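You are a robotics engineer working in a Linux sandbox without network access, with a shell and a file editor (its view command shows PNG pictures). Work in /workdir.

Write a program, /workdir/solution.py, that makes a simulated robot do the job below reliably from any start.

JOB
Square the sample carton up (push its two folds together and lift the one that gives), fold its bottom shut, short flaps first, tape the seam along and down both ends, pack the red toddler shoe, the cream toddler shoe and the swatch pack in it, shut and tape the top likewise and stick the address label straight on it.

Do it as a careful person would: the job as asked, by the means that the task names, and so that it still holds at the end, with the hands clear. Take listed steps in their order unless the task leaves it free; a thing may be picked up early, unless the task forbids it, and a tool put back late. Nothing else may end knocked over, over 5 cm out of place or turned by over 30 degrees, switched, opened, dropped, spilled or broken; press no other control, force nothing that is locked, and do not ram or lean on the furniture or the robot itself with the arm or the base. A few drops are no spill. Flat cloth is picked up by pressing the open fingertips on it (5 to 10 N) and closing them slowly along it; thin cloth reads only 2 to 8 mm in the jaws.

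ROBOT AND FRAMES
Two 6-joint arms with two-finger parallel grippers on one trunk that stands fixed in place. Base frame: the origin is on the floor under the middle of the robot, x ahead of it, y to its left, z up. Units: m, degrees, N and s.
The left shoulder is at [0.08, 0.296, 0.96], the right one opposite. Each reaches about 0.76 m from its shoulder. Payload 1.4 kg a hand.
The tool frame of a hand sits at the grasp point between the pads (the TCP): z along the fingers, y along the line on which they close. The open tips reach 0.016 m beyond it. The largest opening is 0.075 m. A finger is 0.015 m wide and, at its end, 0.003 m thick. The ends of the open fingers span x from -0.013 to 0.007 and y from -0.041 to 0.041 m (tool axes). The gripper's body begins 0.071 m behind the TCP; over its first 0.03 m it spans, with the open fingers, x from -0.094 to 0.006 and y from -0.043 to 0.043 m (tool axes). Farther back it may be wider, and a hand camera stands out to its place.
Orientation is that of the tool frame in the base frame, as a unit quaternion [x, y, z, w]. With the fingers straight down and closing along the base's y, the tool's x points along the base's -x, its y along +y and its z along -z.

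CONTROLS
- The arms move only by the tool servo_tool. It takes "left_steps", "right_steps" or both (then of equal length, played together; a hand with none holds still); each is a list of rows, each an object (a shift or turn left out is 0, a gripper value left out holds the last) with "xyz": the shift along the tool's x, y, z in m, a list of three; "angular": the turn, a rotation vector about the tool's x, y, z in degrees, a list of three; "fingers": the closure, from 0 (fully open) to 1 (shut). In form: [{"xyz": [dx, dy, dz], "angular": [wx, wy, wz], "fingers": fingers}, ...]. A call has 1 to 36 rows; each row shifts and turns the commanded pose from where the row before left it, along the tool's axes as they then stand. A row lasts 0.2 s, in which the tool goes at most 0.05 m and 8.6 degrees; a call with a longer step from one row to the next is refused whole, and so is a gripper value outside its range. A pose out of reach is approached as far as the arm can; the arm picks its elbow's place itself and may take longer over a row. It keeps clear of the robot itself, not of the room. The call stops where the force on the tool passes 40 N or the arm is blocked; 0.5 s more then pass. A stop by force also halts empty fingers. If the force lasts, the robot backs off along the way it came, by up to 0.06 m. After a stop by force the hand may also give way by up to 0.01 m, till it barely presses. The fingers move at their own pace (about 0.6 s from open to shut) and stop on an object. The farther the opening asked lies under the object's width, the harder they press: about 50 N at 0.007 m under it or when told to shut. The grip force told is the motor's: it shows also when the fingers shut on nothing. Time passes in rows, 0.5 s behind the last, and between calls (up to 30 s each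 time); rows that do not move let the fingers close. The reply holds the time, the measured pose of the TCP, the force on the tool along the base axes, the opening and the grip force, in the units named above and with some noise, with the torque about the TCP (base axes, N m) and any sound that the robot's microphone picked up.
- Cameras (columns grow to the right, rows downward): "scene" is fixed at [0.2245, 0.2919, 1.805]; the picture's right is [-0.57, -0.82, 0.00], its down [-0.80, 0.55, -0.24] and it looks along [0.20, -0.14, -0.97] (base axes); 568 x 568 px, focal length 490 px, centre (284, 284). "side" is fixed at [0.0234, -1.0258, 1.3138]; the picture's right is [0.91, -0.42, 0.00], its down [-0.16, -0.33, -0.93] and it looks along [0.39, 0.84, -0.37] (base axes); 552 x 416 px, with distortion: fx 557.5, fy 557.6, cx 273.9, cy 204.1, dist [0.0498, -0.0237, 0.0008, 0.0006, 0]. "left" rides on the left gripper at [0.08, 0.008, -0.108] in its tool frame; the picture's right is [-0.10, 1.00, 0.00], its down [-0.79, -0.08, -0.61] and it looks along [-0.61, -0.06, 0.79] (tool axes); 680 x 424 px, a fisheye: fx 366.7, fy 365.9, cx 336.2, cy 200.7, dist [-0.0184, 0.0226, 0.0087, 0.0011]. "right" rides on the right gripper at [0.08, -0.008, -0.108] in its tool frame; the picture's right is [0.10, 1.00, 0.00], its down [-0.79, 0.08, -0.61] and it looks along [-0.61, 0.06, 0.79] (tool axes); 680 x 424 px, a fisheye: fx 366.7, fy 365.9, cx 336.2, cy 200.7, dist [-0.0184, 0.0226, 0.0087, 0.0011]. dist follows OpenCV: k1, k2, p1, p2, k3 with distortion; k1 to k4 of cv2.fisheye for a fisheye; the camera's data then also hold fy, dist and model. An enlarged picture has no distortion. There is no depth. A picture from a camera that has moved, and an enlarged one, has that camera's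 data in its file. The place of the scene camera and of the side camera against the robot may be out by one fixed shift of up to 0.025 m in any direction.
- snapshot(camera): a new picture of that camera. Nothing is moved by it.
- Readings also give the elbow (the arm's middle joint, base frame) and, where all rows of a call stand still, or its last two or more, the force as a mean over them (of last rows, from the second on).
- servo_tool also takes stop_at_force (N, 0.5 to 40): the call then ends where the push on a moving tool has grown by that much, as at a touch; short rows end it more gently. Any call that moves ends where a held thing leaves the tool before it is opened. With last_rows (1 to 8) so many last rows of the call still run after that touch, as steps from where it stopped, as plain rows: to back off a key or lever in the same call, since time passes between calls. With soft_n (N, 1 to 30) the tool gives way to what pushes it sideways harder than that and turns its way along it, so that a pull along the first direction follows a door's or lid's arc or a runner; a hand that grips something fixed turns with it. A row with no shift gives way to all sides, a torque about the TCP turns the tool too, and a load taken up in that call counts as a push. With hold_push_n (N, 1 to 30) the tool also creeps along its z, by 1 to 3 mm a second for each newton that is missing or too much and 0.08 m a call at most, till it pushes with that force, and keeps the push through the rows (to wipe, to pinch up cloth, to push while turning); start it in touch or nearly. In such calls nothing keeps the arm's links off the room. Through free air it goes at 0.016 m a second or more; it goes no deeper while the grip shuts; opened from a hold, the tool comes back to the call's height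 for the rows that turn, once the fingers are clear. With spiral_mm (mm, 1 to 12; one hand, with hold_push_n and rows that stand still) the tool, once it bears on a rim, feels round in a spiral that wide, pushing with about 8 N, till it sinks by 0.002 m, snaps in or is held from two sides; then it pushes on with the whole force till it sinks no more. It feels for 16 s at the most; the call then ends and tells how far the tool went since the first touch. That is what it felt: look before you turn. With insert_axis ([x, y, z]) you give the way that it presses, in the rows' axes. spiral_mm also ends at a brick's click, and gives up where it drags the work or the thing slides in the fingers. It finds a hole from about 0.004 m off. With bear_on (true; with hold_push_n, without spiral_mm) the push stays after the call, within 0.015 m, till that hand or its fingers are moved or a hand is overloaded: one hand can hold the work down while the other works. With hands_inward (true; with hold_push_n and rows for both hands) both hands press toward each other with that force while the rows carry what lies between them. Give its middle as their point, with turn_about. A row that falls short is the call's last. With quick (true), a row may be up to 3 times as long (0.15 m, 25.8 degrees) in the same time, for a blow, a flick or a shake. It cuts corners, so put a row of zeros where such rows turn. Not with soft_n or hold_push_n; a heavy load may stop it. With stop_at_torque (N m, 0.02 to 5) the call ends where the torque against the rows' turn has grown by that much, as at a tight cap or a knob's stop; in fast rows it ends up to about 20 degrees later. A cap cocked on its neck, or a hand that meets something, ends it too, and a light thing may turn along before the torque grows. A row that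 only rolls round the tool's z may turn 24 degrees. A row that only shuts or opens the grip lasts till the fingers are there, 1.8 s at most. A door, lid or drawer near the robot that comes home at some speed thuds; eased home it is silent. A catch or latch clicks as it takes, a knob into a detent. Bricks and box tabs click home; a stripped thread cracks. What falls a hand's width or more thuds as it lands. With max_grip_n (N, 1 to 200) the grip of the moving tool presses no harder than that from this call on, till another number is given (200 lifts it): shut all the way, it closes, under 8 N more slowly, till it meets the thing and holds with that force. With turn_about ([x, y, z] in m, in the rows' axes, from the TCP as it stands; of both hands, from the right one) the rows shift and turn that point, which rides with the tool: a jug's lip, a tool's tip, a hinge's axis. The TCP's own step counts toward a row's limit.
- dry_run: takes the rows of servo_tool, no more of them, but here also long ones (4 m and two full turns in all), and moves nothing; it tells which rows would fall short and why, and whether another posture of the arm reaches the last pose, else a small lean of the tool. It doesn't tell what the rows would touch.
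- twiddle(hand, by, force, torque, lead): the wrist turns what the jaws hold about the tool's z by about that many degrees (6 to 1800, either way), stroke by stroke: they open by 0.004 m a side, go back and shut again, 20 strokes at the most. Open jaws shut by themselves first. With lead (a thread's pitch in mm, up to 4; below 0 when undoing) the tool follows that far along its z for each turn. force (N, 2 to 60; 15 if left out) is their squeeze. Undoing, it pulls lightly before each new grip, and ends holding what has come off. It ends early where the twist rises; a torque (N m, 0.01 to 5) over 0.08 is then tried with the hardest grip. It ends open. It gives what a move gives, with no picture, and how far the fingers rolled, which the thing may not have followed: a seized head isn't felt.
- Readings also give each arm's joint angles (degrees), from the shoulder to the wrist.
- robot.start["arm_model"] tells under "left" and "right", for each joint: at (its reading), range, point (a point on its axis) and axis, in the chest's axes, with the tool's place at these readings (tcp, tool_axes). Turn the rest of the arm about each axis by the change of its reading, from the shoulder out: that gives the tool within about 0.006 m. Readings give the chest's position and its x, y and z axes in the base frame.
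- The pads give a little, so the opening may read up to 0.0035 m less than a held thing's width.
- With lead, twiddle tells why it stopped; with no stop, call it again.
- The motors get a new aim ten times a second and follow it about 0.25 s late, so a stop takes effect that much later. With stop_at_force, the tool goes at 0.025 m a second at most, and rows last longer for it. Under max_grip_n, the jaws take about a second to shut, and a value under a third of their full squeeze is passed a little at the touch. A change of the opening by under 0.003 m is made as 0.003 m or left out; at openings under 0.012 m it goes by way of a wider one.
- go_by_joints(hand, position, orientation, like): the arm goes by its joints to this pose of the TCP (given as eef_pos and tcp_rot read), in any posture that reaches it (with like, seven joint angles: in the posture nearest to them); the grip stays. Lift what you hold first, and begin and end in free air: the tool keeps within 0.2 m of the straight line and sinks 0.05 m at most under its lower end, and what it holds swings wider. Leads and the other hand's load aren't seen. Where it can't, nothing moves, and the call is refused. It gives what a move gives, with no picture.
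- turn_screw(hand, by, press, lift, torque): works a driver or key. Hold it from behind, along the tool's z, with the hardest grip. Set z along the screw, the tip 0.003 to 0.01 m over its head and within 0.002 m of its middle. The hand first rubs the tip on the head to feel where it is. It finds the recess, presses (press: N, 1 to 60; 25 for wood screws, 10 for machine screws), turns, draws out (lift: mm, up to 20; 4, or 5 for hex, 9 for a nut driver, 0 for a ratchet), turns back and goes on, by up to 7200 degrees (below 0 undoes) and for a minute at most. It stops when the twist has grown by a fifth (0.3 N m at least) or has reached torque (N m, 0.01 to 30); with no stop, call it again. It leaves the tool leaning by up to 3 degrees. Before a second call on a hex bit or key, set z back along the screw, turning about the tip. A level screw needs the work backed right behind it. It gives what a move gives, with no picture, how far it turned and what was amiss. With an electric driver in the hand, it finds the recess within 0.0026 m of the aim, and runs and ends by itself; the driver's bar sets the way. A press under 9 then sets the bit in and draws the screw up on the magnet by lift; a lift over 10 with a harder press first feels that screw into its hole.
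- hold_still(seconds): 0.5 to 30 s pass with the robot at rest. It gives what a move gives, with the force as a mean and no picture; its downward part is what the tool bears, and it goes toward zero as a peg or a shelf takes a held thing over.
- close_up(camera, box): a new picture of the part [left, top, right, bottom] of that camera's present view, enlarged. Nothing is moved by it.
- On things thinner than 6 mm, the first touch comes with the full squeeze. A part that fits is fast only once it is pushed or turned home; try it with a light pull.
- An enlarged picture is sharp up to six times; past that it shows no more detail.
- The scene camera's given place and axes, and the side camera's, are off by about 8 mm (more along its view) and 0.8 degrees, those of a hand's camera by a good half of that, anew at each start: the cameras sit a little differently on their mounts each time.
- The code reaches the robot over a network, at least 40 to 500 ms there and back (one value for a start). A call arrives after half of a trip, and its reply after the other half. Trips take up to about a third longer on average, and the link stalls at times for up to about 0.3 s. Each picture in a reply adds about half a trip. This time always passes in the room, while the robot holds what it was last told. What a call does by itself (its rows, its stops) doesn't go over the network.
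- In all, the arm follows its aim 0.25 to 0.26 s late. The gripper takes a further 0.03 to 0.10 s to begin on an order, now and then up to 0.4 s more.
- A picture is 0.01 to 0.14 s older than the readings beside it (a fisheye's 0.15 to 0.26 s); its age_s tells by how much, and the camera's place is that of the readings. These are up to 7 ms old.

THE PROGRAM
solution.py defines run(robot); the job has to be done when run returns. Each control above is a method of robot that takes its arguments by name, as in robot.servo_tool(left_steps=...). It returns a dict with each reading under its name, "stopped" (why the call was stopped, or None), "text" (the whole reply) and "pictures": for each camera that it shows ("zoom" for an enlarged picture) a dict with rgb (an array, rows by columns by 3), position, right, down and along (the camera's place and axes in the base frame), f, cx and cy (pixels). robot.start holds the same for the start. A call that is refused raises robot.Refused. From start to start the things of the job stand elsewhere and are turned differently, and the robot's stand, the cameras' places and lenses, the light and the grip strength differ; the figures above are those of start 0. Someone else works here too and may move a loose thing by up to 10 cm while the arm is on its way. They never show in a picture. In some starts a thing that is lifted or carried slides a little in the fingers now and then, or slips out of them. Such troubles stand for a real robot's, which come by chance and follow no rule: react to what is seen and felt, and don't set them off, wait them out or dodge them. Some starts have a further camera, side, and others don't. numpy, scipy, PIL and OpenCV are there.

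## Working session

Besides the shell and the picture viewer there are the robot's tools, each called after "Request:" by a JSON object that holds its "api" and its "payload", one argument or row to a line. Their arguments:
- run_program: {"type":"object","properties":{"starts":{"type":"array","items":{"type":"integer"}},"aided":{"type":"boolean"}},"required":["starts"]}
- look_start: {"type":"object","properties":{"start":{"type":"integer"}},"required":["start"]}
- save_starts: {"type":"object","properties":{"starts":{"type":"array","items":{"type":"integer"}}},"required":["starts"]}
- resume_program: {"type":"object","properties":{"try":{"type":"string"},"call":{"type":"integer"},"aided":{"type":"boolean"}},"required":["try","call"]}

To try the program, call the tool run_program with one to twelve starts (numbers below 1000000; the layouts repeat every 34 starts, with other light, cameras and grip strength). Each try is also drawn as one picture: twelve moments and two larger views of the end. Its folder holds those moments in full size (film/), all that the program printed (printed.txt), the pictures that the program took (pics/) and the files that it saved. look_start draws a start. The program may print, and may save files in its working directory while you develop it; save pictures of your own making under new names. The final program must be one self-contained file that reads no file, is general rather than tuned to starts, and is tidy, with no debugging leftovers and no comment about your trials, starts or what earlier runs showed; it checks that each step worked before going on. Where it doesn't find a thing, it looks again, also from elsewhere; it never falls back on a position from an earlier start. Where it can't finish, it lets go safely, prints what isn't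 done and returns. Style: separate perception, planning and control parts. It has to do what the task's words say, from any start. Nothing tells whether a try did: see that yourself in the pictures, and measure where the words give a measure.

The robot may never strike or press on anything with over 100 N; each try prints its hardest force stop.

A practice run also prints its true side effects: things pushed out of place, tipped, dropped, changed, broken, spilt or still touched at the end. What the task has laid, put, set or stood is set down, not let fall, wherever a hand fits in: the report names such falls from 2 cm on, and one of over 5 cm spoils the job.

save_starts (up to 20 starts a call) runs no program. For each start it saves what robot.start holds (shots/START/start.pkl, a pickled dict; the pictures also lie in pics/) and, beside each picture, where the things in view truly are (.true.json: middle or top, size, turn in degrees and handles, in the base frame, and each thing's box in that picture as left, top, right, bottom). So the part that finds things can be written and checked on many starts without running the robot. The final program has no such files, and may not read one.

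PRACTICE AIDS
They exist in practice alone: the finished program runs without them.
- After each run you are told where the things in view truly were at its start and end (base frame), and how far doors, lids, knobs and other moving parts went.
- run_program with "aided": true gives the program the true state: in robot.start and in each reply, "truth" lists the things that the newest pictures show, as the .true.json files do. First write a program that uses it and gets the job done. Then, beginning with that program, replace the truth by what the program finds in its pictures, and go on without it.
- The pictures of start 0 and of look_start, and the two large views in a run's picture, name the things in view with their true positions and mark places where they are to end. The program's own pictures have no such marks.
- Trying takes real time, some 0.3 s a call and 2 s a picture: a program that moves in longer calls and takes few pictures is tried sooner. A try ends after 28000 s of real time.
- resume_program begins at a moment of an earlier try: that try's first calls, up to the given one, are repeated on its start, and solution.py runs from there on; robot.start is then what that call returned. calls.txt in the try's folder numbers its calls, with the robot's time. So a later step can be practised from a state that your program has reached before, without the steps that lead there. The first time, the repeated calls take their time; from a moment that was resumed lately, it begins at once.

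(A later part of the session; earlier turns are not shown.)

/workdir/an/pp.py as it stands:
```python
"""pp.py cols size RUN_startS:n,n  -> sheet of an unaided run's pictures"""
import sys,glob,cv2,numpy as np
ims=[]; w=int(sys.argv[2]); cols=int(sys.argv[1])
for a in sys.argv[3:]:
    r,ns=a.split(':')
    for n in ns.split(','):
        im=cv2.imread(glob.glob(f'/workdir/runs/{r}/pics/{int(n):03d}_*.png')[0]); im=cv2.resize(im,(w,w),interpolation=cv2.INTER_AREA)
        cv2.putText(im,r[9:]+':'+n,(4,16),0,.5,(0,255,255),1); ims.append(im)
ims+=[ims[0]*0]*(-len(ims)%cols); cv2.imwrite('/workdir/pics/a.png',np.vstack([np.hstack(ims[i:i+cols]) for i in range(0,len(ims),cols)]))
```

```bash
cd /workdir && sed -n 340,500p src/e_job.py
```

```text
        self.arms.move({hand: way[1:]}, step=0.02)

    def put_back(self):
        hand, phases = self.held.hand, self.held.phases
        self.come({hand: phases['lift'][hand][::-1]})
        self.arms.work({hand: [replace(phases['grasp'][hand][-1], opening=0)]}, 0.006)
        self.release(phases)

    # --- Moving the carton ---

    def handle(self, stroke):
        """Plays a stroke that needs no feeling, and looks at what came of it."""
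        come, *work, go = stroke.phases.values()
        self.come(come)
        self.hoped = [stroke.result]
        for paths in work:
            self.arms.work(paths)
        self.arms.move(go, step=0.02)
        self.see_carton(stroke.result, self.carton)

    def drag(self, stroke):
        """Slides the flat carton; the hands lead by as much as its friction holds them back."""
        def led(hand, aim):
            """No hand is sent much lower than it has got, for the carton may lie on something."""
            return aim.shifted(lead[hand] + UP * max(arms.point(hand)[2] - 0.015 - aim.point[2], 0))

        arms, lead, flat = self.arms, {hand: ZERO for hand in SIDE}, stroke.result
        self.come(stroke.phases['come'])
        self.hoped = [flat] if isinstance(self.carton, FlatCarton) else [flat.opened(40), flat.opened(20), flat]
        for aims in zip(*stroke.phases['pull'].values()):
            arms.work({hand: [led(hand, aim)] for hand, aim in zip(SIDE, aims)}, 0.007)
            for hand, aim in zip(SIDE, aims):
                lead[hand] = at_height(lead[hand] + 0.7 * (aim.point - arms.point(hand)), 0).clip(-0.045, 0.045)
        rise = stroke.phases['go']['left'][0].point - stroke.phases['pull']['left'][-1].point
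        arms.work({hand: [arms.where(hand), arms.where(hand).shifted(rise)] for hand in SIDE})
        self.carton = self.hoped[0]
        self.stand_aside()
        self.see_carton(*self.hoped)

    @retried
    def shift(self, goal):
        """Brings the carton as close to the goal as the hands can."""
        def distance(carton):
            carton = carton.flattened() if flat else carton
            return math.hypot((goal.heading - carton.heading) / 7, np.linalg.norm((goal.centre - carton.centre)[:2]) / 0.016)

        flat = isinstance(goal, FlatCarton)
        for _ in range(7):
            if distance(self.carton) < 1:
                return
            stroke = (plan_drag if flat else plan_shift)(self.carton, self.bench, goal)
            if distance(stroke.result) > distance(self.carton) - 0.5:
                return
            (self.drag if flat else self.handle)(stroke)

    def turn_round(self):
        heading = self.carton.heading + 180
        for liked in (self.carton.centre, self.station.centre, self.station.centre - AHEAD * 0.04):
            self.shift(replace(self.carton, centre=turning_spot(liked, self.bench), heading=heading))
            if abs(self.carton.heading - heading) < 60:
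                self.carton = self.carton.moved(0, 0, -180)
                return
        raise Trouble('the carton does not turn round')

    @retried
    def stand_up(self):
        arms = self.arms
        beside_gun = np.array([0.4, self.bench.things['gun'].centre[1] - 0.25, TABLE])
        self.station = plan_tape(Carton(beside_gun, -85, SHUT), self.bench, movable=True).place
        if isinstance(self.carton, FlatCarton) or self.carton.lying:
            self.square()
            stroke = feasible(plan_stand(self.carton, self.bench, self.station), 3)
            phases, (hand,) = stroke.phases, stroke.phases['come']
            self.stand_aside(of_hand(hand, 'right', 'left'))
            self.hoped = [stroke.result, replace(self.carton, shear=-40)]
            self.come(phases['come'])
            if arms.lag(hand)[2] < -0.008:
                raise Trouble('a finger rests on the flap')
            arms.move(phases['grasp'], step=0.01)
            arms.settle(hand)
            arms.work(phases['hook'], 0.008)
            arms.grip(hand, 0, 25)
            if arms.opening(hand) < 0.0015:
                arms.move({hand: (phases['come'][hand] + phases['grasp'][hand])[::-1]})
                raise Trouble('the fingers missed the flap')
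            arms.work(phases['swing'])
            arms.grip(hand, 0.03)
            arms.work(phases['set'], 0.006)
            arms.move(phases['go'], step=0.015)
            self.see_carton(*self.hoped, self.carton)
        if isinstance(self.carton, FlatCarton) or self.carton.lying:
            raise Trouble('the carton did not stand up')

    @retried
    def tip(self, lying):
        if self.carton.lying != lying:
            self.handle(self.ready(partial(plan_tip, goal=self.station)))
        if self.carton.lying != lying:
            raise Trouble('the carton did not turn over')

    # --- Folding ---

    @retried
    def square(self):
        arms = self.arms
        if isinstance(self.carton, Carton) and abs(self.carton.shear) < 15:
            return
        stroke = self.ready(plan_square)
        phases, along = stroke.phases, self.carton.along
        felt = {hand: ZERO for hand in SIDE}
        self.hoped = [stroke.result] + [replace(stroke.result, shear=shear) for shear in (-45, -65)]

        def work(paths, step=0.012, effort=1):
            arms.work({hand: [aim.shifted(felt[hand], push=aim.push * effort) for aim in path] for hand, path in paths.items()}, step)

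        def closing():
            """How much the hands still lack of their way toward each other."""
            return (arms.lag('left') - arms.lag('right')) @ along

        if isinstance(self.carton, FlatCarton):
            self.come(phases['come'])
            work(phases['touch'], 0.005)
            if any(arms.lag(hand)[2] < -0.015 for hand in SIDE):
                raise Trouble('a fingertip does not get down beside its fold')
            work(phases['close'], 0.005)
            felt = {hand: -along * (arms.lag(hand) @ along) - UP * arms.lag(hand)[2].clip(-0.005, 0.005) for hand in SIDE}
            if abs((felt['left'] - felt['right']) @ along) > 0.022:
                raise Trouble('the fingertips missed the folds')
            work(phases['lift'], 0.005)
            lifted = closing()
            if lifted < -0.04:
                raise Trouble('the fingertips lost the folds')
            work(phases['press'])
            work(phases['raise'])
            for effort in (1, 1.4, 1.9):
                work({hand: path[-1:] for hand, path in phases['raise'].items()}, effort=effort)
                if -0.045 < closing() < lifted + 0.0055 - 0.009 * (effort - 1):
                    break
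            else:
                work({hand: [replace(path[-1], push=path[-1].push * share) for share in (1, 0)] for hand, path in phases['close'].items()})
                raise Trouble('the fold did not give')
            work(phases['open'], effort=effort)
            work(phases['regrip'])
        else:
            self.come({hand: [path[-1].shifted(UP * up) for up in (0.1, 0.003)] for hand, path in phases['regrip'].items()})
        for name in ('erect', 'bear', 'yield', 'overbend'):
            work(phases[name], 0.02 if name == 'yield' else 0.012)
        arms.wait(14)
        work(phases['ease'])
        arms.move(phases['go'])
        self.see_carton(*self.hoped, self.carton)
        if isinstance(self.carton, FlatCarton) or abs(self.carton.shear) > 15:
            raise Trouble('the carton is not square')

    def push_flaps(self, name, paths):
        (self.come if name.startswith('come') else self.arms.work)(paths)
        if any(np.linalg.norm(self.arms.lag(hand)) > (0.015 if name in ('come', 'hold') else 0.028) for hand in paths):
            raise Trouble('a flap does not go down')

    def hope_for_flaps(self, short, near, far):
        """After a mishap, either long flap may or may not have been folded."""
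```

```bash
cd /workdir && cat runs/098_start208/printed.txt; ls runs/098_start208 runs/098_start208/pics; cat runs/098_start214/printed.txt; ls runs/098_start214/pics | wc -l;  ls runs/098_start214/pics | tr '\n' ' '
```

```text
Trying again: a flap does not go down.
Trying again: a flap does not go down.
Trying again: a flap does not go down.
Trying again: the carton is not as it should be.
Trying again: the carton is not as it should be.
Stopped: the carton is not as it should be. Not done: fold the long bottom flaps, tape the bottom, lay the carton down, stand it on its bottom, pack the swatch pack, turn the free end to the right, pack the red shoe, pack the cream shoe, fold the short top flaps, fold the long top flaps, tape the top, stick the label on, press the label down.
runs/098_start208:
calls.txt
film
film.png
pics
printed.txt
solution.py

runs/098_start208/pics:
000_left.json
000_left.png
000_right.json
000_right.png
000_scene.json
000_scene.png
000_side.json
000_side.png
003_scene.json
003_scene.png
008_left.json
008_left.png
009_right.json
009_right.png
014_left.json
014_left.png
015_right.json
015_right.png
020_left.json
020_left.png
021_right.json
021_right.png
025_left.json
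025_left.png
026_right.json
026_right.png
031_left.json
031_left.png
032_right.json
032_right.png
035_zoom.json
035_zoom.png
036_scene.json
036_scene.png
037_zoom.json
037_zoom.png
038_zoom.json
038_zoom.png
063_zoom.json
063_zoom.png
080_zoom.json
080_zoom.png
090_zoom.json
090_zoom.png
093_zoom.json
093_zoom.png
104_zoom.json
104_zoom.png
116_zoom.json
116_zoom.png
126_zoom.json
126_zoom.png
136_zoom.json
136_zoom.png
137_zoom.json
137_zoom.png
138_zoom.json
138_zoom.png
147_zoom.json
147_zoom.png
148_zoom.json
148_zoom.png
149_zoom.json
149_zoom.png
164_zoom.json
164_zoom.png
165_zoom.json
165_zoom.png
167_zoom.json
167_zoom.png
169_zoom.json
169_zoom.png
171_zoom.json
171_zoom.png
181_zoom.json
181_zoom.png
184_zoom.json
184_zoom.png
186_zoom.json
186_zoom.png
189_zoom.json
189_zoom.png
192_zoom.json
192_zoom.png
194_zoom.json
194_zoom.png
197_zoom.json
197_zoom.png
200_zoom.json
200_zoom.png
202_zoom.json
202_zoom.png
Trying again: what the fingers held has left them.
Trying again: the carton did not turn over.
Trying again: the carton did not turn over.
Trying again: the carton did not turn over.
Trying again: the aim is out of reach.
Trying again: the aim is out of reach.
Trying again: the aim is out of reach.
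Trying again: the aim is out of reach.
Stopped: the aim is out of reach. Not done: lay the carton down, stand it on its bottom, pack the swatch pack, turn the free end to the right, pack the red shoe, pack the cream shoe, fold the short top flaps, fold the long top flaps, tape the top, stick the label on, press the label down.
576
000_left.json 000_left.png 000_right.json 000_right.png 000_scene.json 000_scene.png 000_side.json 000_side.png 003_scene.json 003_scene.png 008_left.json 008_left.png 009_right.json 009_right.png 013_left.json 013_left.png 014_right.json 014_right.png 019_left.json 019_left.png 020_right.json 020_right.png 025_left.json 025_left.png 026_right.json 026_right.png 031_left.json 031_left.png 032_right.json 032_right.png 035_zoom.json 035_zoom.png 036_scene.json 036_scene.png 037_zoom.json 037_zoom.png 038_zoom.json 038_zoom.png 061_zoom.json 061_zoom.png 088_zoom.json 088_zoom.png 1000_zoom.json 1000_zoom.png 1002_zoom.json 1002_zoom.png 1004_zoom.json 1004_zoom.png 1013_zoom.json 1013_zoom.png 1015_zoom.json 1015_zoom.png 1017_zoom.json 1017_zoom.png 1027_zoom.json 1027_zoom.png 1029_zoom.json 1029_zoom.png 1031_zoom.json 1031_zoom.png 1040_zoom.json 1040_zoom.png 1042_zoom.json 1042_zoom.png 1044_zoom.json 1044_zoom.png 104_zoom.json 104_zoom.png 1052_zoom.json 1052_zoom.png 1054_zoom.json 1054_zoom.png 1056_zoom.json 1056_zoom.png 1065_zoom.json 1065_zoom.png 1067_zoom.json 1067_zoom.png 1069_zoom.json 1069_zoom.png 1079_zoom.json 1079_zoom.png 107_zoom.json 107_zoom.png 1081_zoom.json 1081_zoom.png 1083_zoom.json 1083_zoom.png 1090_zoom.json 1090_zoom.png 1092_zoom.json 1092_zoom.png 1094_zoom.json 1094_zoom.png 1103_zoom.json 1103_zoom.png 1105_zoom.json 1105_zoom.png 1107_zoom.json 1107_zoom.png 1116_zoom.json 1116_zoom.png 1118_zoom.json 1118_zoom.png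 1120_zoom.json 1120_zoom.png 1130_zoom.json 1130_zoom.png 1132_zoom.json 1132_zoom.png 1134_zoom.json 1134_zoom.png 1140_zoom.json 1140_zoom.png 1142_zoom.json 1142_zoom.png 1144_zoom.json 1144_zoom.png 1153_zoom.json 1153_zoom.png 1155_zoom.json 1155_zoom.png 1157_zoom.json 1157_zoom.png 115_zoom.json 115_zoom.png 1165_zoom.json 1165_zoom.png 1167_zoom.json 1167_zoom.png 1169_zoom.json 1169_zoom.png 1177_zoom.json 1177_zoom.png 1179_zoom.json 1179_zoom.png 1181_zoom.json 1181_zoom.png 118_zoom.json 118_zoom.png 1190_zoom.json 1190_zoom.png 1192_zoom.json 1192_zoom.png 1194_zoom.json 1194_zoom.png 1203_zoom.json 1203_zoom.png 1205_zoom.json 1205_zoom.png 1207_zoom.json 1207_zoom.png 1216_zoom.json 1216_zoom.png 1218_zoom.json 1218_zoom.png 1220_zoom.json 1220_zoom.png 1229_zoom.json 1229_zoom.png 1231_zoom.json 1231_zoom.png 1233_zoom.json 1233_zoom.png 1242_zoom.json 1242_zoom.png 1245_zoom.json 1245_zoom.png 1247_zoom.json 1247_zoom.png 1256_zoom.json 1256_zoom.png 1258_zoom.json 1258_zoom.png 1260_zoom.json 1260_zoom.png 1269_zoom.json 1269_zoom.png 126_zoom.json 126_zoom.png 1271_zoom.json 1271_zoom.png 1273_zoom.json 1273_zoom.png 1282_zoom.json 1282_zoom.png 1284_zoom.json 1284_zoom.png 1286_zoom.json 1286_zoom.png 1295_zoom.json 1295_zoom.png 1297_zoom.json 1297_zoom.png 1299_zoom.json 1299_zoom.png 1309_zoom.json 1309_zoom.png 1311_zoom.json 1311_zoom.png 1313_zoom.json 1313_zoom.png 1321_zoom.json 1321_zoom.png 1323_zoom.json 1323_zoom.png 1325_zoom.json 1325_zoom.png 136_zoom.json 136_zoom.png 147_zoom.json 147_zoom.png 149_zoom.json 149_zoom.png 150_zoom.json 150_zoom.png 152_zoom.json 152_zoom.png 169_zoom.json 169_zoom.png 171_zoom.json 171_zoom.png 172_zoom.json 172_zoom.png 174_zoom.json 174_zoom.png 175_zoom.json 175_zoom.png 176_zoom.json 176_zoom.png 177_zoom.json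 177_zoom.png 178_zoom.json 178_zoom.png 179_zoom.json 179_zoom.png 189_zoom.json 189_zoom.png 204_zoom.json 204_zoom.png 218_zoom.json 218_zoom.png 241_zoom.json 241_zoom.png 242_zoom.json 242_zoom.png 252_zoom.json 252_zoom.png 261_zoom.json 261_zoom.png 271_zoom.json 271_zoom.png 273_zoom.json 273_zoom.png 286_zoom.json 286_zoom.png 309_zoom.json 309_zoom.png 310_zoom.json 310_zoom.png 319_zoom.json 319_zoom.png 322_zoom.json 322_zoom.png 332_zoom.json 332_zoom.png 334_zoom.json 334_zoom.png 336_zoom.json 336_zoom.png 339_zoom.json 339_zoom.png 342_zoom.json 342_zoom.png 344_zoom.json 344_zoom.png 353_zoom.json 353_zoom.png 355_zoom.json 355_zoom.png 357_zoom.json 357_zoom.png 361_zoom.json 361_zoom.png 363_zoom.json 363_zoom.png 365_zoom.json 365_zoom.png 373_zoom.json 373_zoom.png 376_zoom.json 376_zoom.png 378_zoom.json 378_zoom.png 386_zoom.json 386_zoom.png 388_zoom.json 388_zoom.png 390_zoom.json 390_zoom.png 400_zoom.json 400_zoom.png 402_zoom.json 402_zoom.png 404_zoom.json 404_zoom.png 414_zoom.json 414_zoom.png 416_zoom.json 416_zoom.png 418_zoom.json 418_zoom.png 427_zoom.json 427_zoom.png 429_zoom.json 429_zoom.png 432_zoom.json 432_zoom.png 441_zoom.json 441_zoom.png 443_zoom.json 443_zoom.png 445_zoom.json 445_zoom.png 453_zoom.json 453_zoom.png 455_zoom.json 455_zoom.png 457_zoom.json 457_zoom.png 466_zoom.json 466_zoom.png 468_zoom.json 468_zoom.png 471_zoom.json 471_zoom.png 478_zoom.json 478_zoom.png 480_zoom.json 480_zoom.png 482_zoom.json 482_zoom.png 491_zoom.json 491_zoom.png 494_zoom.json 494_zoom.png 496_zoom.json 496_zoom.png 505_zoom.json 505_zoom.png 507_zoom.json 507_zoom.png 509_zoom.json 509_zoom.png 519_zoom.json 519_zoom.png 521_zoom.json 521_zoom.png 523_zoom.json 523_zoom.png 532_zoom.json 532_zoom.png 534_zoom.json 534_zoom.png 536_zoom.json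 536_zoom.png 546_zoom.json 546_zoom.png 548_zoom.json 548_zoom.png 550_zoom.json 550_zoom.png 557_zoom.json 557_zoom.png 559_zoom.json 559_zoom.png 561_zoom.json 561_zoom.png 571_zoom.json 571_zoom.png 573_zoom.json 573_zoom.png 575_zoom.json 575_zoom.png 584_zoom.json 584_zoom.png 586_zoom.json 586_zoom.png 588_zoom.json 588_zoom.png 598_zoom.json 598_zoom.png 600_zoom.json 600_zoom.png 602_zoom.json 602_zoom.png 611_zoom.json 611_zoom.png 613_zoom.json 613_zoom.png 615_zoom.json 615_zoom.png 624_zoom.json 624_zoom.png 627_zoom.json 627_zoom.png 629_zoom.json 629_zoom.png 638_zoom.json 638_zoom.png 640_zoom.json 640_zoom.png 642_zoom.json 642_zoom.png 651_zoom.json 651_zoom.png 653_zoom.json 653_zoom.png 655_zoom.json 655_zoom.png 665_zoom.json 665_zoom.png 667_zoom.json 667_zoom.png 669_zoom.json 669_zoom.png 678_zoom.json 678_zoom.png 680_zoom.json 680_zoom.png 682_zoom.json 682_zoom.png 691_zoom.json 691_zoom.png 694_zoom.json 694_zoom.png 696_zoom.json 696_zoom.png 704_zoom.json 704_zoom.png 706_zoom.json 706_zoom.png 708_zoom.json 708_zoom.png 717_zoom.json 717_zoom.png 719_zoom.json 719_zoom.png 721_zoom.json 721_zoom.png 731_zoom.json 731_zoom.png 733_zoom.json 733_zoom.png 735_zoom.json 735_zoom.png 744_zoom.json 744_zoom.png 746_zoom.json 746_zoom.png 748_zoom.json 748_zoom.png 754_zoom.json 754_zoom.png 756_zoom.json 756_zoom.png 758_zoom.json 758_zoom.png 768_zoom.json 768_zoom.png 770_zoom.json 770_zoom.png 772_zoom.json 772_zoom.png 781_zoom.json 781_zoom.png 783_zoom.json 783_zoom.png 785_zoom.json 785_zoom.png 794_zoom.json 794_zoom.png 796_zoom.json 796_zoom.png 798_zoom.json 798_zoom.png 808_zoom.json 808_zoom.png 810_zoom.json 810_zoom.png 812_zoom.json 812_zoom.png 821_zoom.json 821_zoom.png 823_zoom.json 823_zoom.png 825_zoom.json 825_zoom.png 834_zoom.json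 834_zoom.png 836_zoom.json 836_zoom.png 838_zoom.json 838_zoom.png 848_zoom.json 848_zoom.png 850_zoom.json 850_zoom.png 852_zoom.json 852_zoom.png 861_zoom.json 861_zoom.png 863_zoom.json 863_zoom.png 865_zoom.json 865_zoom.png 873_zoom.json 873_zoom.png 875_zoom.json 875_zoom.png 877_zoom.json 877_zoom.png 887_zoom.json 887_zoom.png 889_zoom.json 889_zoom.png 891_zoom.json 891_zoom.png 900_zoom.json 900_zoom.png 902_zoom.json 902_zoom.png 904_zoom.json 904_zoom.png 912_zoom.json 912_zoom.png 914_zoom.json 914_zoom.png 916_zoom.json 916_zoom.png 925_zoom.json 925_zoom.png 927_zoom.json 927_zoom.png 930_zoom.json 930_zoom.png 937_zoom.json 937_zoom.png 939_zoom.json 939_zoom.png 941_zoom.json 941_zoom.png 947_zoom.json 947_zoom.png 949_zoom.json 949_zoom.png 951_zoom.json 951_zoom.png 960_zoom.json 960_zoom.png 962_zoom.json 962_zoom.png 964_zoom.json 964_zoom.png 973_zoom.json 973_zoom.png 976_zoom.json 976_zoom.png 978_zoom.json 978_zoom.png 987_zoom.json 987_zoom.png 989_zoom.json 989_zoom.png 991_zoom.json 991_zoom.png 
```

```bash
cd /workdir && python3 an/pp.py 5 320 098_start208:104,116,126,136,137,138,147,148,149,164,165,167,169,171,181 && cut -c1-150 runs/098_start208/calls.txt | sed -n 105,150p
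```

```text
105 293.0 s servo_tool
106 296.4 s servo_tool
107 303.5 s servo_tool
108 303.6 s close_up
109 304.5 s close_up
110 304.7 s close_up
111 312.2 s servo_tool
112 313.6 s servo_tool
113 314.8 s servo_tool
114 316.0 s servo_tool
115 319.0 s servo_tool
116 321.8 s servo_tool
117 328.8 s servo_tool
118 328.9 s close_up
119 329.7 s close_up
120 329.9 s close_up
121 337.5 s servo_tool
122 338.9 s servo_tool
123 340.1 s servo_tool
124 341.2 s servo_tool
125 344.2 s servo_tool
126 351.4 s servo_tool
127 352.9 s servo_tool
128 354.1 s servo_tool
129 355.3 s servo_tool
130 359.3 s servo_tool
131 364.3 s servo_tool
132 372.1 s servo_tool
133 372.2 s close_up
134 384.8 s close_up
135 385.1 s close_up
136 390.2 s servo_tool
137 390.3 s close_up
138 395.3 s servo_tool
139 395.4 s close_up
140 412.3 s servo_tool
141 413.9 s servo_tool
142 415.1 s servo_tool
143 416.3 s servo_tool
144 418.1 s servo_tool
145 423.5 s servo_tool
146 425.3 s servo_tool
147 427.1 s servo_tool
148 427.2 s close_up
149 438.9 s servo_tool
150 439.0 s close_up
```

View /workdir/pics/a.png

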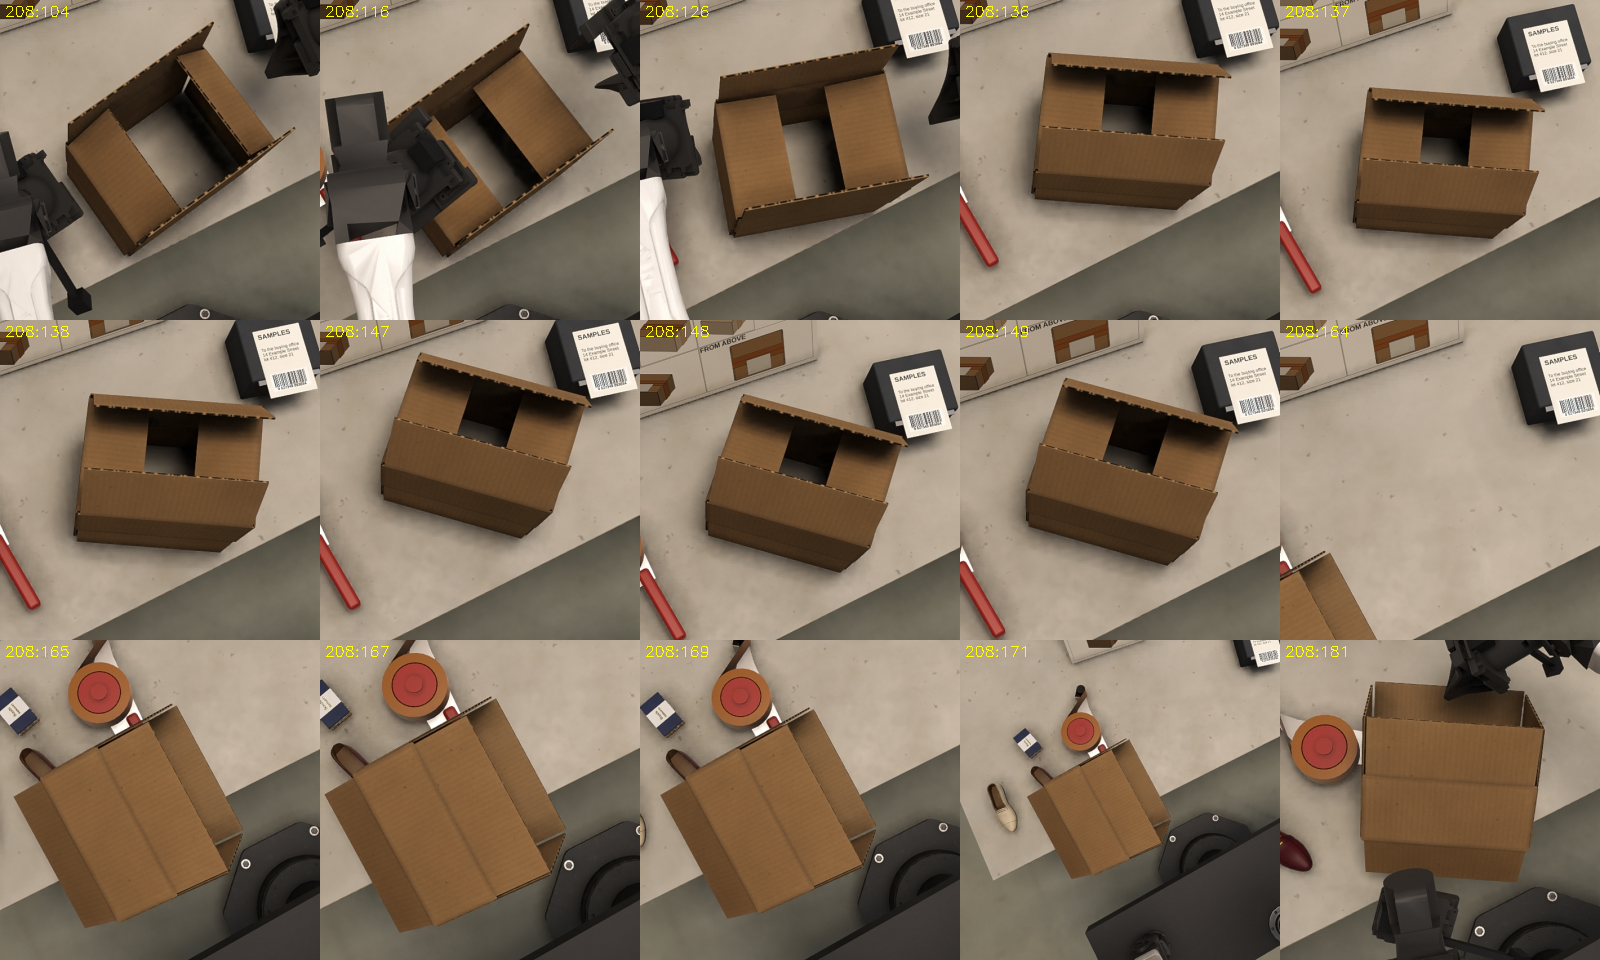

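```bash
cd /workdir && grep -n "^def \|^class " src/c_planning.py && sed -n '/^def plan_bend/,/^def gun_phases/p' src/c_planning.py
```

```text
24:def arm_balls(hand, joints, opening, load=NO_BALLS):
39:def balls_at(hand, aims):
44:def gap_to_boxes(balls, boxes):
48:def gap_between(first, second):
53:def gap_to_robot_and_table(balls):
60:class Bench:
85:class Stroke:
134:def tune(build, place, bench, movable=False, but=(), **ranges):
157:def cheapest(strokes):
161:def best_place(plan, carton, bench):
177:def find_route(hand, start, goal, opening, load, boxes, other):
213:def aim_of(hand, joints, like):
218:def aside(hand, swing):
223:def hand_axes(place, hand, pitch=0.0, lean=0.0, roll=0.0):
229:def both(aim, *keys, hands=tuple(SIDE)):
233:def of_hand(hand, left, right):
239:def line_of_sight(distance):
243:def plan_peek(spot, bench, work):
254:def plan_sight(flat, bench, pitch, lean, roll):
271:def plan_drag(carton, bench, goal):
294:def plan_square(carton, bench, movable=False):
360:def plan_stand(carton, bench, goal):
395:def plan_tip(carton, bench, goal, movable=False):
424:def plan_shift(carton, bench, goal):
462:def turning_spot(liked, bench):
480:def plan_bend(carton, bench):
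498:def plan_short_flaps(carton, bench, bend, backing=None, movable=False):
522:def long_flap_aim(carton, hand, pitch, lean, along, angle, force, gap=0.006, radius=0.065):
531:def plan_spread(carton, bench, bend, movable=False):
547:def plan_long_flaps(carton, bench, movable=False):
563:def second_flap_stroke(carton, left_pitch, right_pitch, left_lean, right_lean):
587:def plan_second_flap(carton, bench, movable=False):
591:def astride_aim(carton, hand, lean, along, angle, press=0.0, hold=0.0, gap=0.0, back=0.0):
606:def plan_straddle(carton, bench, movable=False):
637:class Hold:
673:def gun_aim(tilt, point, axes, of=ZERO, borne=1.0, **more):
678:def gun_phases(gun, tilt):
685:def plan_carry_gun(carton, bench, home, rolled, movable):
716:def plan_fetch_gun(carton, bench, home, movable=False):
726:def tape_phases(carton, tilt, top_angle, leg_angle, lean, along):
759:def plan_tape(carton, bench, movable=False):
773:def plan_draw_near(carton, bench, name):
792:def plan_pack(carton, bench, name, spot, heelward, sway, movable=False):
832:def label_on(carton, along, across=-0.039, turned=0.0):
836:def press_aim(label, hand, pitch, lean, opening, along, up, force=0):
840:def plan_label(carton, bench, bite, movable=False):
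874:def plan_press_label(carton, bench, spot, movable=False):
def plan_bend(carton, bench):
    """The outer fingers' pads, which do not skid, bend the short flaps in between the long ones; that squares and stiffens the tube."""
    def build(carton, left_pitch, right_pitch, across):
        def aim(hand, angle, force, gap=BOARD, up=0.0):
            point, folding = carton.on_flap(-SIDE[hand] * carton.along, angle, 0.058, gap)
            axes = hand_axes(carton, hand, of_hand(hand, left_pitch, right_pitch), 6 + angle / 4)
            return Aim(point + carton.across * (across + SIDE[hand] * 0.0012 * carton.shear) + UP * up, axes, 0.04, folding * force,
                       np.array([-0.003, SIDE[hand] * 0.02, 0.016]))

        phases = {'come': both(aim, (0, 0, 0.022, 0.06), (0, 0, 0.018)),
                  'work': both(aim, *[(angle, min(angle / 8, 4)) for angle in range(0, 91, 15)]),
                  'ease': both(aim, (75, 1), (55, 0)),
                  'go': both(aim, (50, 0, BOARD, 0.065))}
        return Stroke(phases, replace(carton, upper=(170, 0, 0)).boxes(), 0, 0.004, result=replace(carton, upper=(48, 0, 0), shear=0.0))

    return tune(build, carton, bench, left_pitch=(0, 8, 30), right_pitch=(0, 8, 30), across=(-0.035, -0.015, 0.01))


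def plan_short_flaps(carton, bench, bend, backing=None, movable=False):
    """Each hand folds the short flap at its end by `bend` degrees, unless it is `backing` its wall against the other hand.
    Two fingertips at each end keep the tube square meanwhile."""
    def build(carton, left_pitch, right_pitch, lean, across, radius):
        def aim(hand, angle, force, gap=0.004, out=0):
            if hand == backing:
                angle, force, out = 0, 0.7 * force * max(cos_sin(angle)[0], 0), -0.015 - radius
            point, folding = carton.on_flap(-SIDE[hand] * carton.along, angle, radius + out, gap)
            leaning = np.interp(angle, (0, 90, 135, 160), (42, lean, 15, 8))
            axes = hand_axes(carton, hand, of_hand(hand, left_pitch, right_pitch), leaning, 90)
            return Aim(point + carton.across * across, axes, 0.055, folding * force, OUTER_CORNER)

        rest, keys = 0.6 * bend, [(angle, min(angle / 15, 3 + angle / 100)) for angle in np.linspace(0, bend, 9)]
        phases = {'come': both(aim, (0, 0, 0.055, 0.005), (0, 0, 0.025)),
                  'begin': both(aim, *keys[:3]),
                  'work': both(aim, *keys[3:]),
                  'ease': both(aim, (0.85 * bend, 3), (0.7 * bend, 1), (0.55 * bend, 0)),
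                  'go': both(aim, (0.55 * bend, 0, 0.04, -0.015), (25, 0, 0.05, 0.025))}
        return Stroke(phases, replace(carton, upper=(170, 0, 0)).boxes(), result=replace(carton, upper=(rest, 0, 0)))

    return tune(build, carton, bench, movable, left_pitch=(0, 2, 30), right_pitch=(0, 2, 30), lean=(22, 26, 36),
                across=(-0.02, 0, 0.025), radius=(0.054, 0.06, 0.063))


def long_flap_aim(carton, hand, pitch, lean, along, angle, force, gap=0.006, radius=0.065):
    """The left hand works the near long flap and the right hand the far one."""
    point, folding = carton.on_flap(-SIDE[hand] * carton.across, angle, radius, gap)
    axes = hand_axes(carton, hand, pitch - angle / 12, lean, 90)
    rest = carton.upper[of_hand(hand, 1, 2)]
    force = np.clip(0.17 * (angle - rest), 0, force) if rest else force
    return Aim(point - SIDE[hand] * carton.along * along, axes, push=folding * force)


def plan_spread(carton, bench, bend, movable=False):
    """A long flap that leans inward bars the short ones; both are bent outward, a little beyond what they spring back."""
    def build(carton, left_pitch, right_pitch, left_lean, right_lean):
        def aim(hand, angle, force, gap=0.003, radius=0.065):
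            posture = of_hand(hand, (left_pitch, left_lean), (right_pitch, right_lean))
            return long_flap_aim(carton, hand, *posture, 0, -angle, -force, -gap, radius)

        phases = {'come': both(aim, (0, 0, 0.035, 0.12), (0, 0, 0.035)),
                  'work': both(aim, *LONG_FLAP_FORCES[:4], (bend, 8)),
                  'ease': both(aim, (bend / 2, 2), (0, 0, 0.025)),
                  'go': both(aim, (0, 0, 0.025, 0.12))}
        return Stroke(phases, carton.boxes(), result=carton)

    return tune(build, carton, bench, movable, **{**LONG_FLAP_POSTURES, 'left_pitch': (-10, 0, 20), 'right_pitch': (0, 15, 30)})


def plan_long_flaps(carton, bench, movable=False):
    """Both long flaps are folded at once, over short flaps that stay down."""
    def build(carton, left_pitch, right_pitch, left_lean, right_lean, along):
        def aim(hand, *key):
            return long_flap_aim(carton, hand, *of_hand(hand, (left_pitch, left_lean), (right_pitch, right_lean)), along, *key)

        phases = {'come': both(aim, (0, 0, 0.03, 0.1), (0, 0, 0.029, 0.062)),
                  'work': both(aim, *LONG_FLAP_FORCES),
                  'ease': both(aim, (75, 2), (50, 0), (30, 0)),
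                  'go': both(aim, (20, 0, 0.01, 0.085))}
        gaps = gap_to_boxes(balls_at('right', phases['come']['right']), carton.boxes()) - 0.002
        return Stroke(phases, gaps=gaps, result=replace(carton, upper=SPRUNG))

    return tune(build, carton, bench, movable, along=(0, 0, 0.012, 2), **{**LONG_FLAP_POSTURES, 'right_pitch': (0, 12, 28, 2)})


def second_flap_stroke(carton, left_pitch, right_pitch, left_lean, right_lean):
    """One hand bears on the long flap that is further down, which keeps the carton still while the other hand folds the second."""
    _, near, far = carton.upper
    (bearer, folder), first = ('left', 'right') if near > far else ('right', 'left'), max(near, far)

    def aim(hand, *key):
        posture = of_hand(hand, (left_pitch, left_lean), (right_pitch, right_lean))
        return long_flap_aim(carton, hand, *posture, 0.035 if hand == bearer else -0.005, *key)

    def bear(angle, force, against=ZERO):
        return replace(aim(bearer, angle, 0, 0.006, 0.06), push=-UP * force - 0.6 * at_height(against, 0))

    folding = [aim(folder, *key) for key in LONG_FLAP_FORCES]
    phases = {'come over': {bearer: [bear(first - 8, 0).shifted(UP * up) for up in (0.05, 0.02)]},
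              'press': {bearer: [bear(first, 0), bear(60, 8), bear(75, 11), bear(90, 18)]},
              'come round': {folder: [aim(folder, 0, 0, 0.03, 0.1), aim(folder, 0, 0, 0.025, 0.062)]},
              'fold': {folder: folding, bearer: [bear(90, 18, aim.push) for aim in folding]},
              'ease': both(aim, (90, 6), (75, 2), (50, 0), (30, 0)),
              'go': both(aim, (20, 0, 0.01, 0.085))}
    sweep = [box for angle in (30, 50, 70) for box in replace(carton, upper=(90, *of_hand(folder, (angle, 90), (90, angle)))).boxes()
             if box.centre[2] > carton.top]
    return Stroke(phases, gaps=gap_to_boxes(balls_at(bearer, phases['press'][bearer][-1:]), sweep), result=replace(carton, upper=SPRUNG))


def plan_second_flap(carton, bench, movable=False):
    return tune(second_flap_stroke, carton, bench, movable, **LONG_FLAP_POSTURES)


def astride_aim(carton, hand, lean, along, angle, press=0.0, hold=0.0, gap=0.0, back=0.0):
    """The lower fingertip stays on one spot of the short flap and the upper pad on the far flap's edge, for neither slides."""
    depth = 0.0565
    tip = carton.spot(0, WIDTH / 2 - 0.0355, carton.rim - 0.003)
    edge, folding = carton.on_flap(carton.across, angle, FLAP, 0)
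    span = math.sqrt(np.sum((edge - tip) ** 2) - depth ** 2)
    pitch = heading_of(((edge - tip)[2], (tip - edge) @ carton.across)) + heading_of((depth, span))
    axes, down = hand_axes(carton, hand, pitch, lean, 90), turn(carton.along, pitch) @ -UP
    opening = min(span - 0.002 + gap, FULL_OPENING)
    upper = LEFTWARD * np.sign(axes[2, 1]) * opening / 2
    push = -UP * np.interp(angle, (30, 60), (6, 4.5)) - carton.across * np.interp(angle, (0, 10, 18, 32), (0, 1.6, 1.6, 0.3))
    return Aim(edge - folding * gap - SIDE[hand] * carton.along * along - axes[:, 2] * back, axes, opening, push * press,
               OUTER_CORNER + upper - axes.T @ down * depth, -hold, OUTER_CORNER - upper)


def plan_straddle(carton, bench, movable=False):
    """For short flaps that spring up: the lower fingertips hold them down while the closing jaws fold the far flap over them.
    Then the right hand takes that flap over, and the left one folds the near flap."""
    def build(carton, last, lean, along, **postures):
        def astride(hand, *key):
            return astride_aim(carton, hand, lean, along, *key)

        def away(hand):
            out = astride(hand, last, 0, 0, 0.008, 0.075)
            return [astride(hand, last, 0, 0, 0.008, 0.004), out, out.shifted(UP * 0.05)]

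        second = second_flap_stroke(replace(carton, upper=(90, 0, last)), **postures)
        press = second.phases.pop('press')['right']
        phases = {'come': both(astride, (0, 0, 0, 0.04, 0.095), (0, 0, 0, 0.033, 0.055)),
                  'hold': both(astride, (0, 0, 0, 0.01, 0.03), (0, 0, 4, 0.003)),
                  'work': both(astride, *[(angle, min(angle / 10, 1), 4) for angle in np.linspace(0, last, 12)]),
                  'leave': {'left': [astride('left', last, 1.9, 4)], 'right': away('right')},
                  'come over': second.phases.pop('come over'),
                  'take over': {'right': press[:2]},
                  'yield': {'left': away('left')},
                  'press': {'right': press[2:]},
                  **second.phases}
        bodies = np.array([balls_at(hand, path[-1:])[0, len(FINGER_BALLS):] for hand, path in phases['work'].items()])
        return replace(second, phases=phases, gaps=[*gap_to_boxes(bodies, carton.boxes()) + 0.008, *second.gaps])

    return tune(build, carton, bench, movable, last=(54, 58, 59, 2), lean=(36, 44, 54), along=(0.072, 0.08, 0.088), **LONG_FLAP_POSTURES)


# --- Taping ---

@dataclass(frozen=True)
class Hold:
    """Where the middle and the axes of a held thing lie in the tool's frame."""
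    middle: np.ndarray
    axes: np.ndarray

    @staticmethod
    def at(point, tilt, lean=0, roll=0):
        """The hold of a tool that grips this point of the thing from above, its fingers tilted toward the thing's x and leant about it."""
        tool = turn(AHEAD, lean) @ turn(LEFTWARD, -tilt) @ yaw(roll) @ np.diag([-1.0, 1, -1])
        return Hold(-tool.T @ point, tool.T)

    @property
    def grip(self):
        """The point of the thing that lies between the pads."""
        return -self.middle @ self.axes

    def pose(self, tcp, axes):
        """The thing's middle and axes at this pose of the tool."""
        return tcp + axes @ self.middle, axes @ self.axes

    def bearing(self, thing, share):
        return {'weight': thing.WEIGHT * share, 'weight_at': self.middle + self.axes @ thing.WEIGHT_AT}

    def balls(self, balls):
        balls = np.array(balls, float)
        return np.column_stack([self.middle + balls[:, :3] @ self.axes.T, balls[:, 3]])

    def aim(self, point, axes, of=ZERO, **more):
        """The aim that brings the thing's point `of` there and gives the thing these axes."""
        return Aim(point, axes @ self.axes.T, at=self.middle + self.axes @ of, **more)


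GUN_BALLS = [(*Gun.ROLL, 0.06), (*Gun.ROLLER + (0, 0, 0.016), 0.014), (*Gun.ROLLER - (0, 0, 0.016), 0.014),
             (0.105, -0.025, 0, 0.032), (-0.14, Gun.HANDLE[1], 0, 0.02), (-0.1, Gun.HANDLE[1], 0, 0.02)]


def gun_aim(tilt, point, axes, of=ZERO, borne=1.0, **more):
    hold = Hold.at(Gun.GRIP, tilt)
    return hold.aim(point, axes, of, **hold.bearing(Gun, borne), **more)


def gun_phases(gun, tilt):
```

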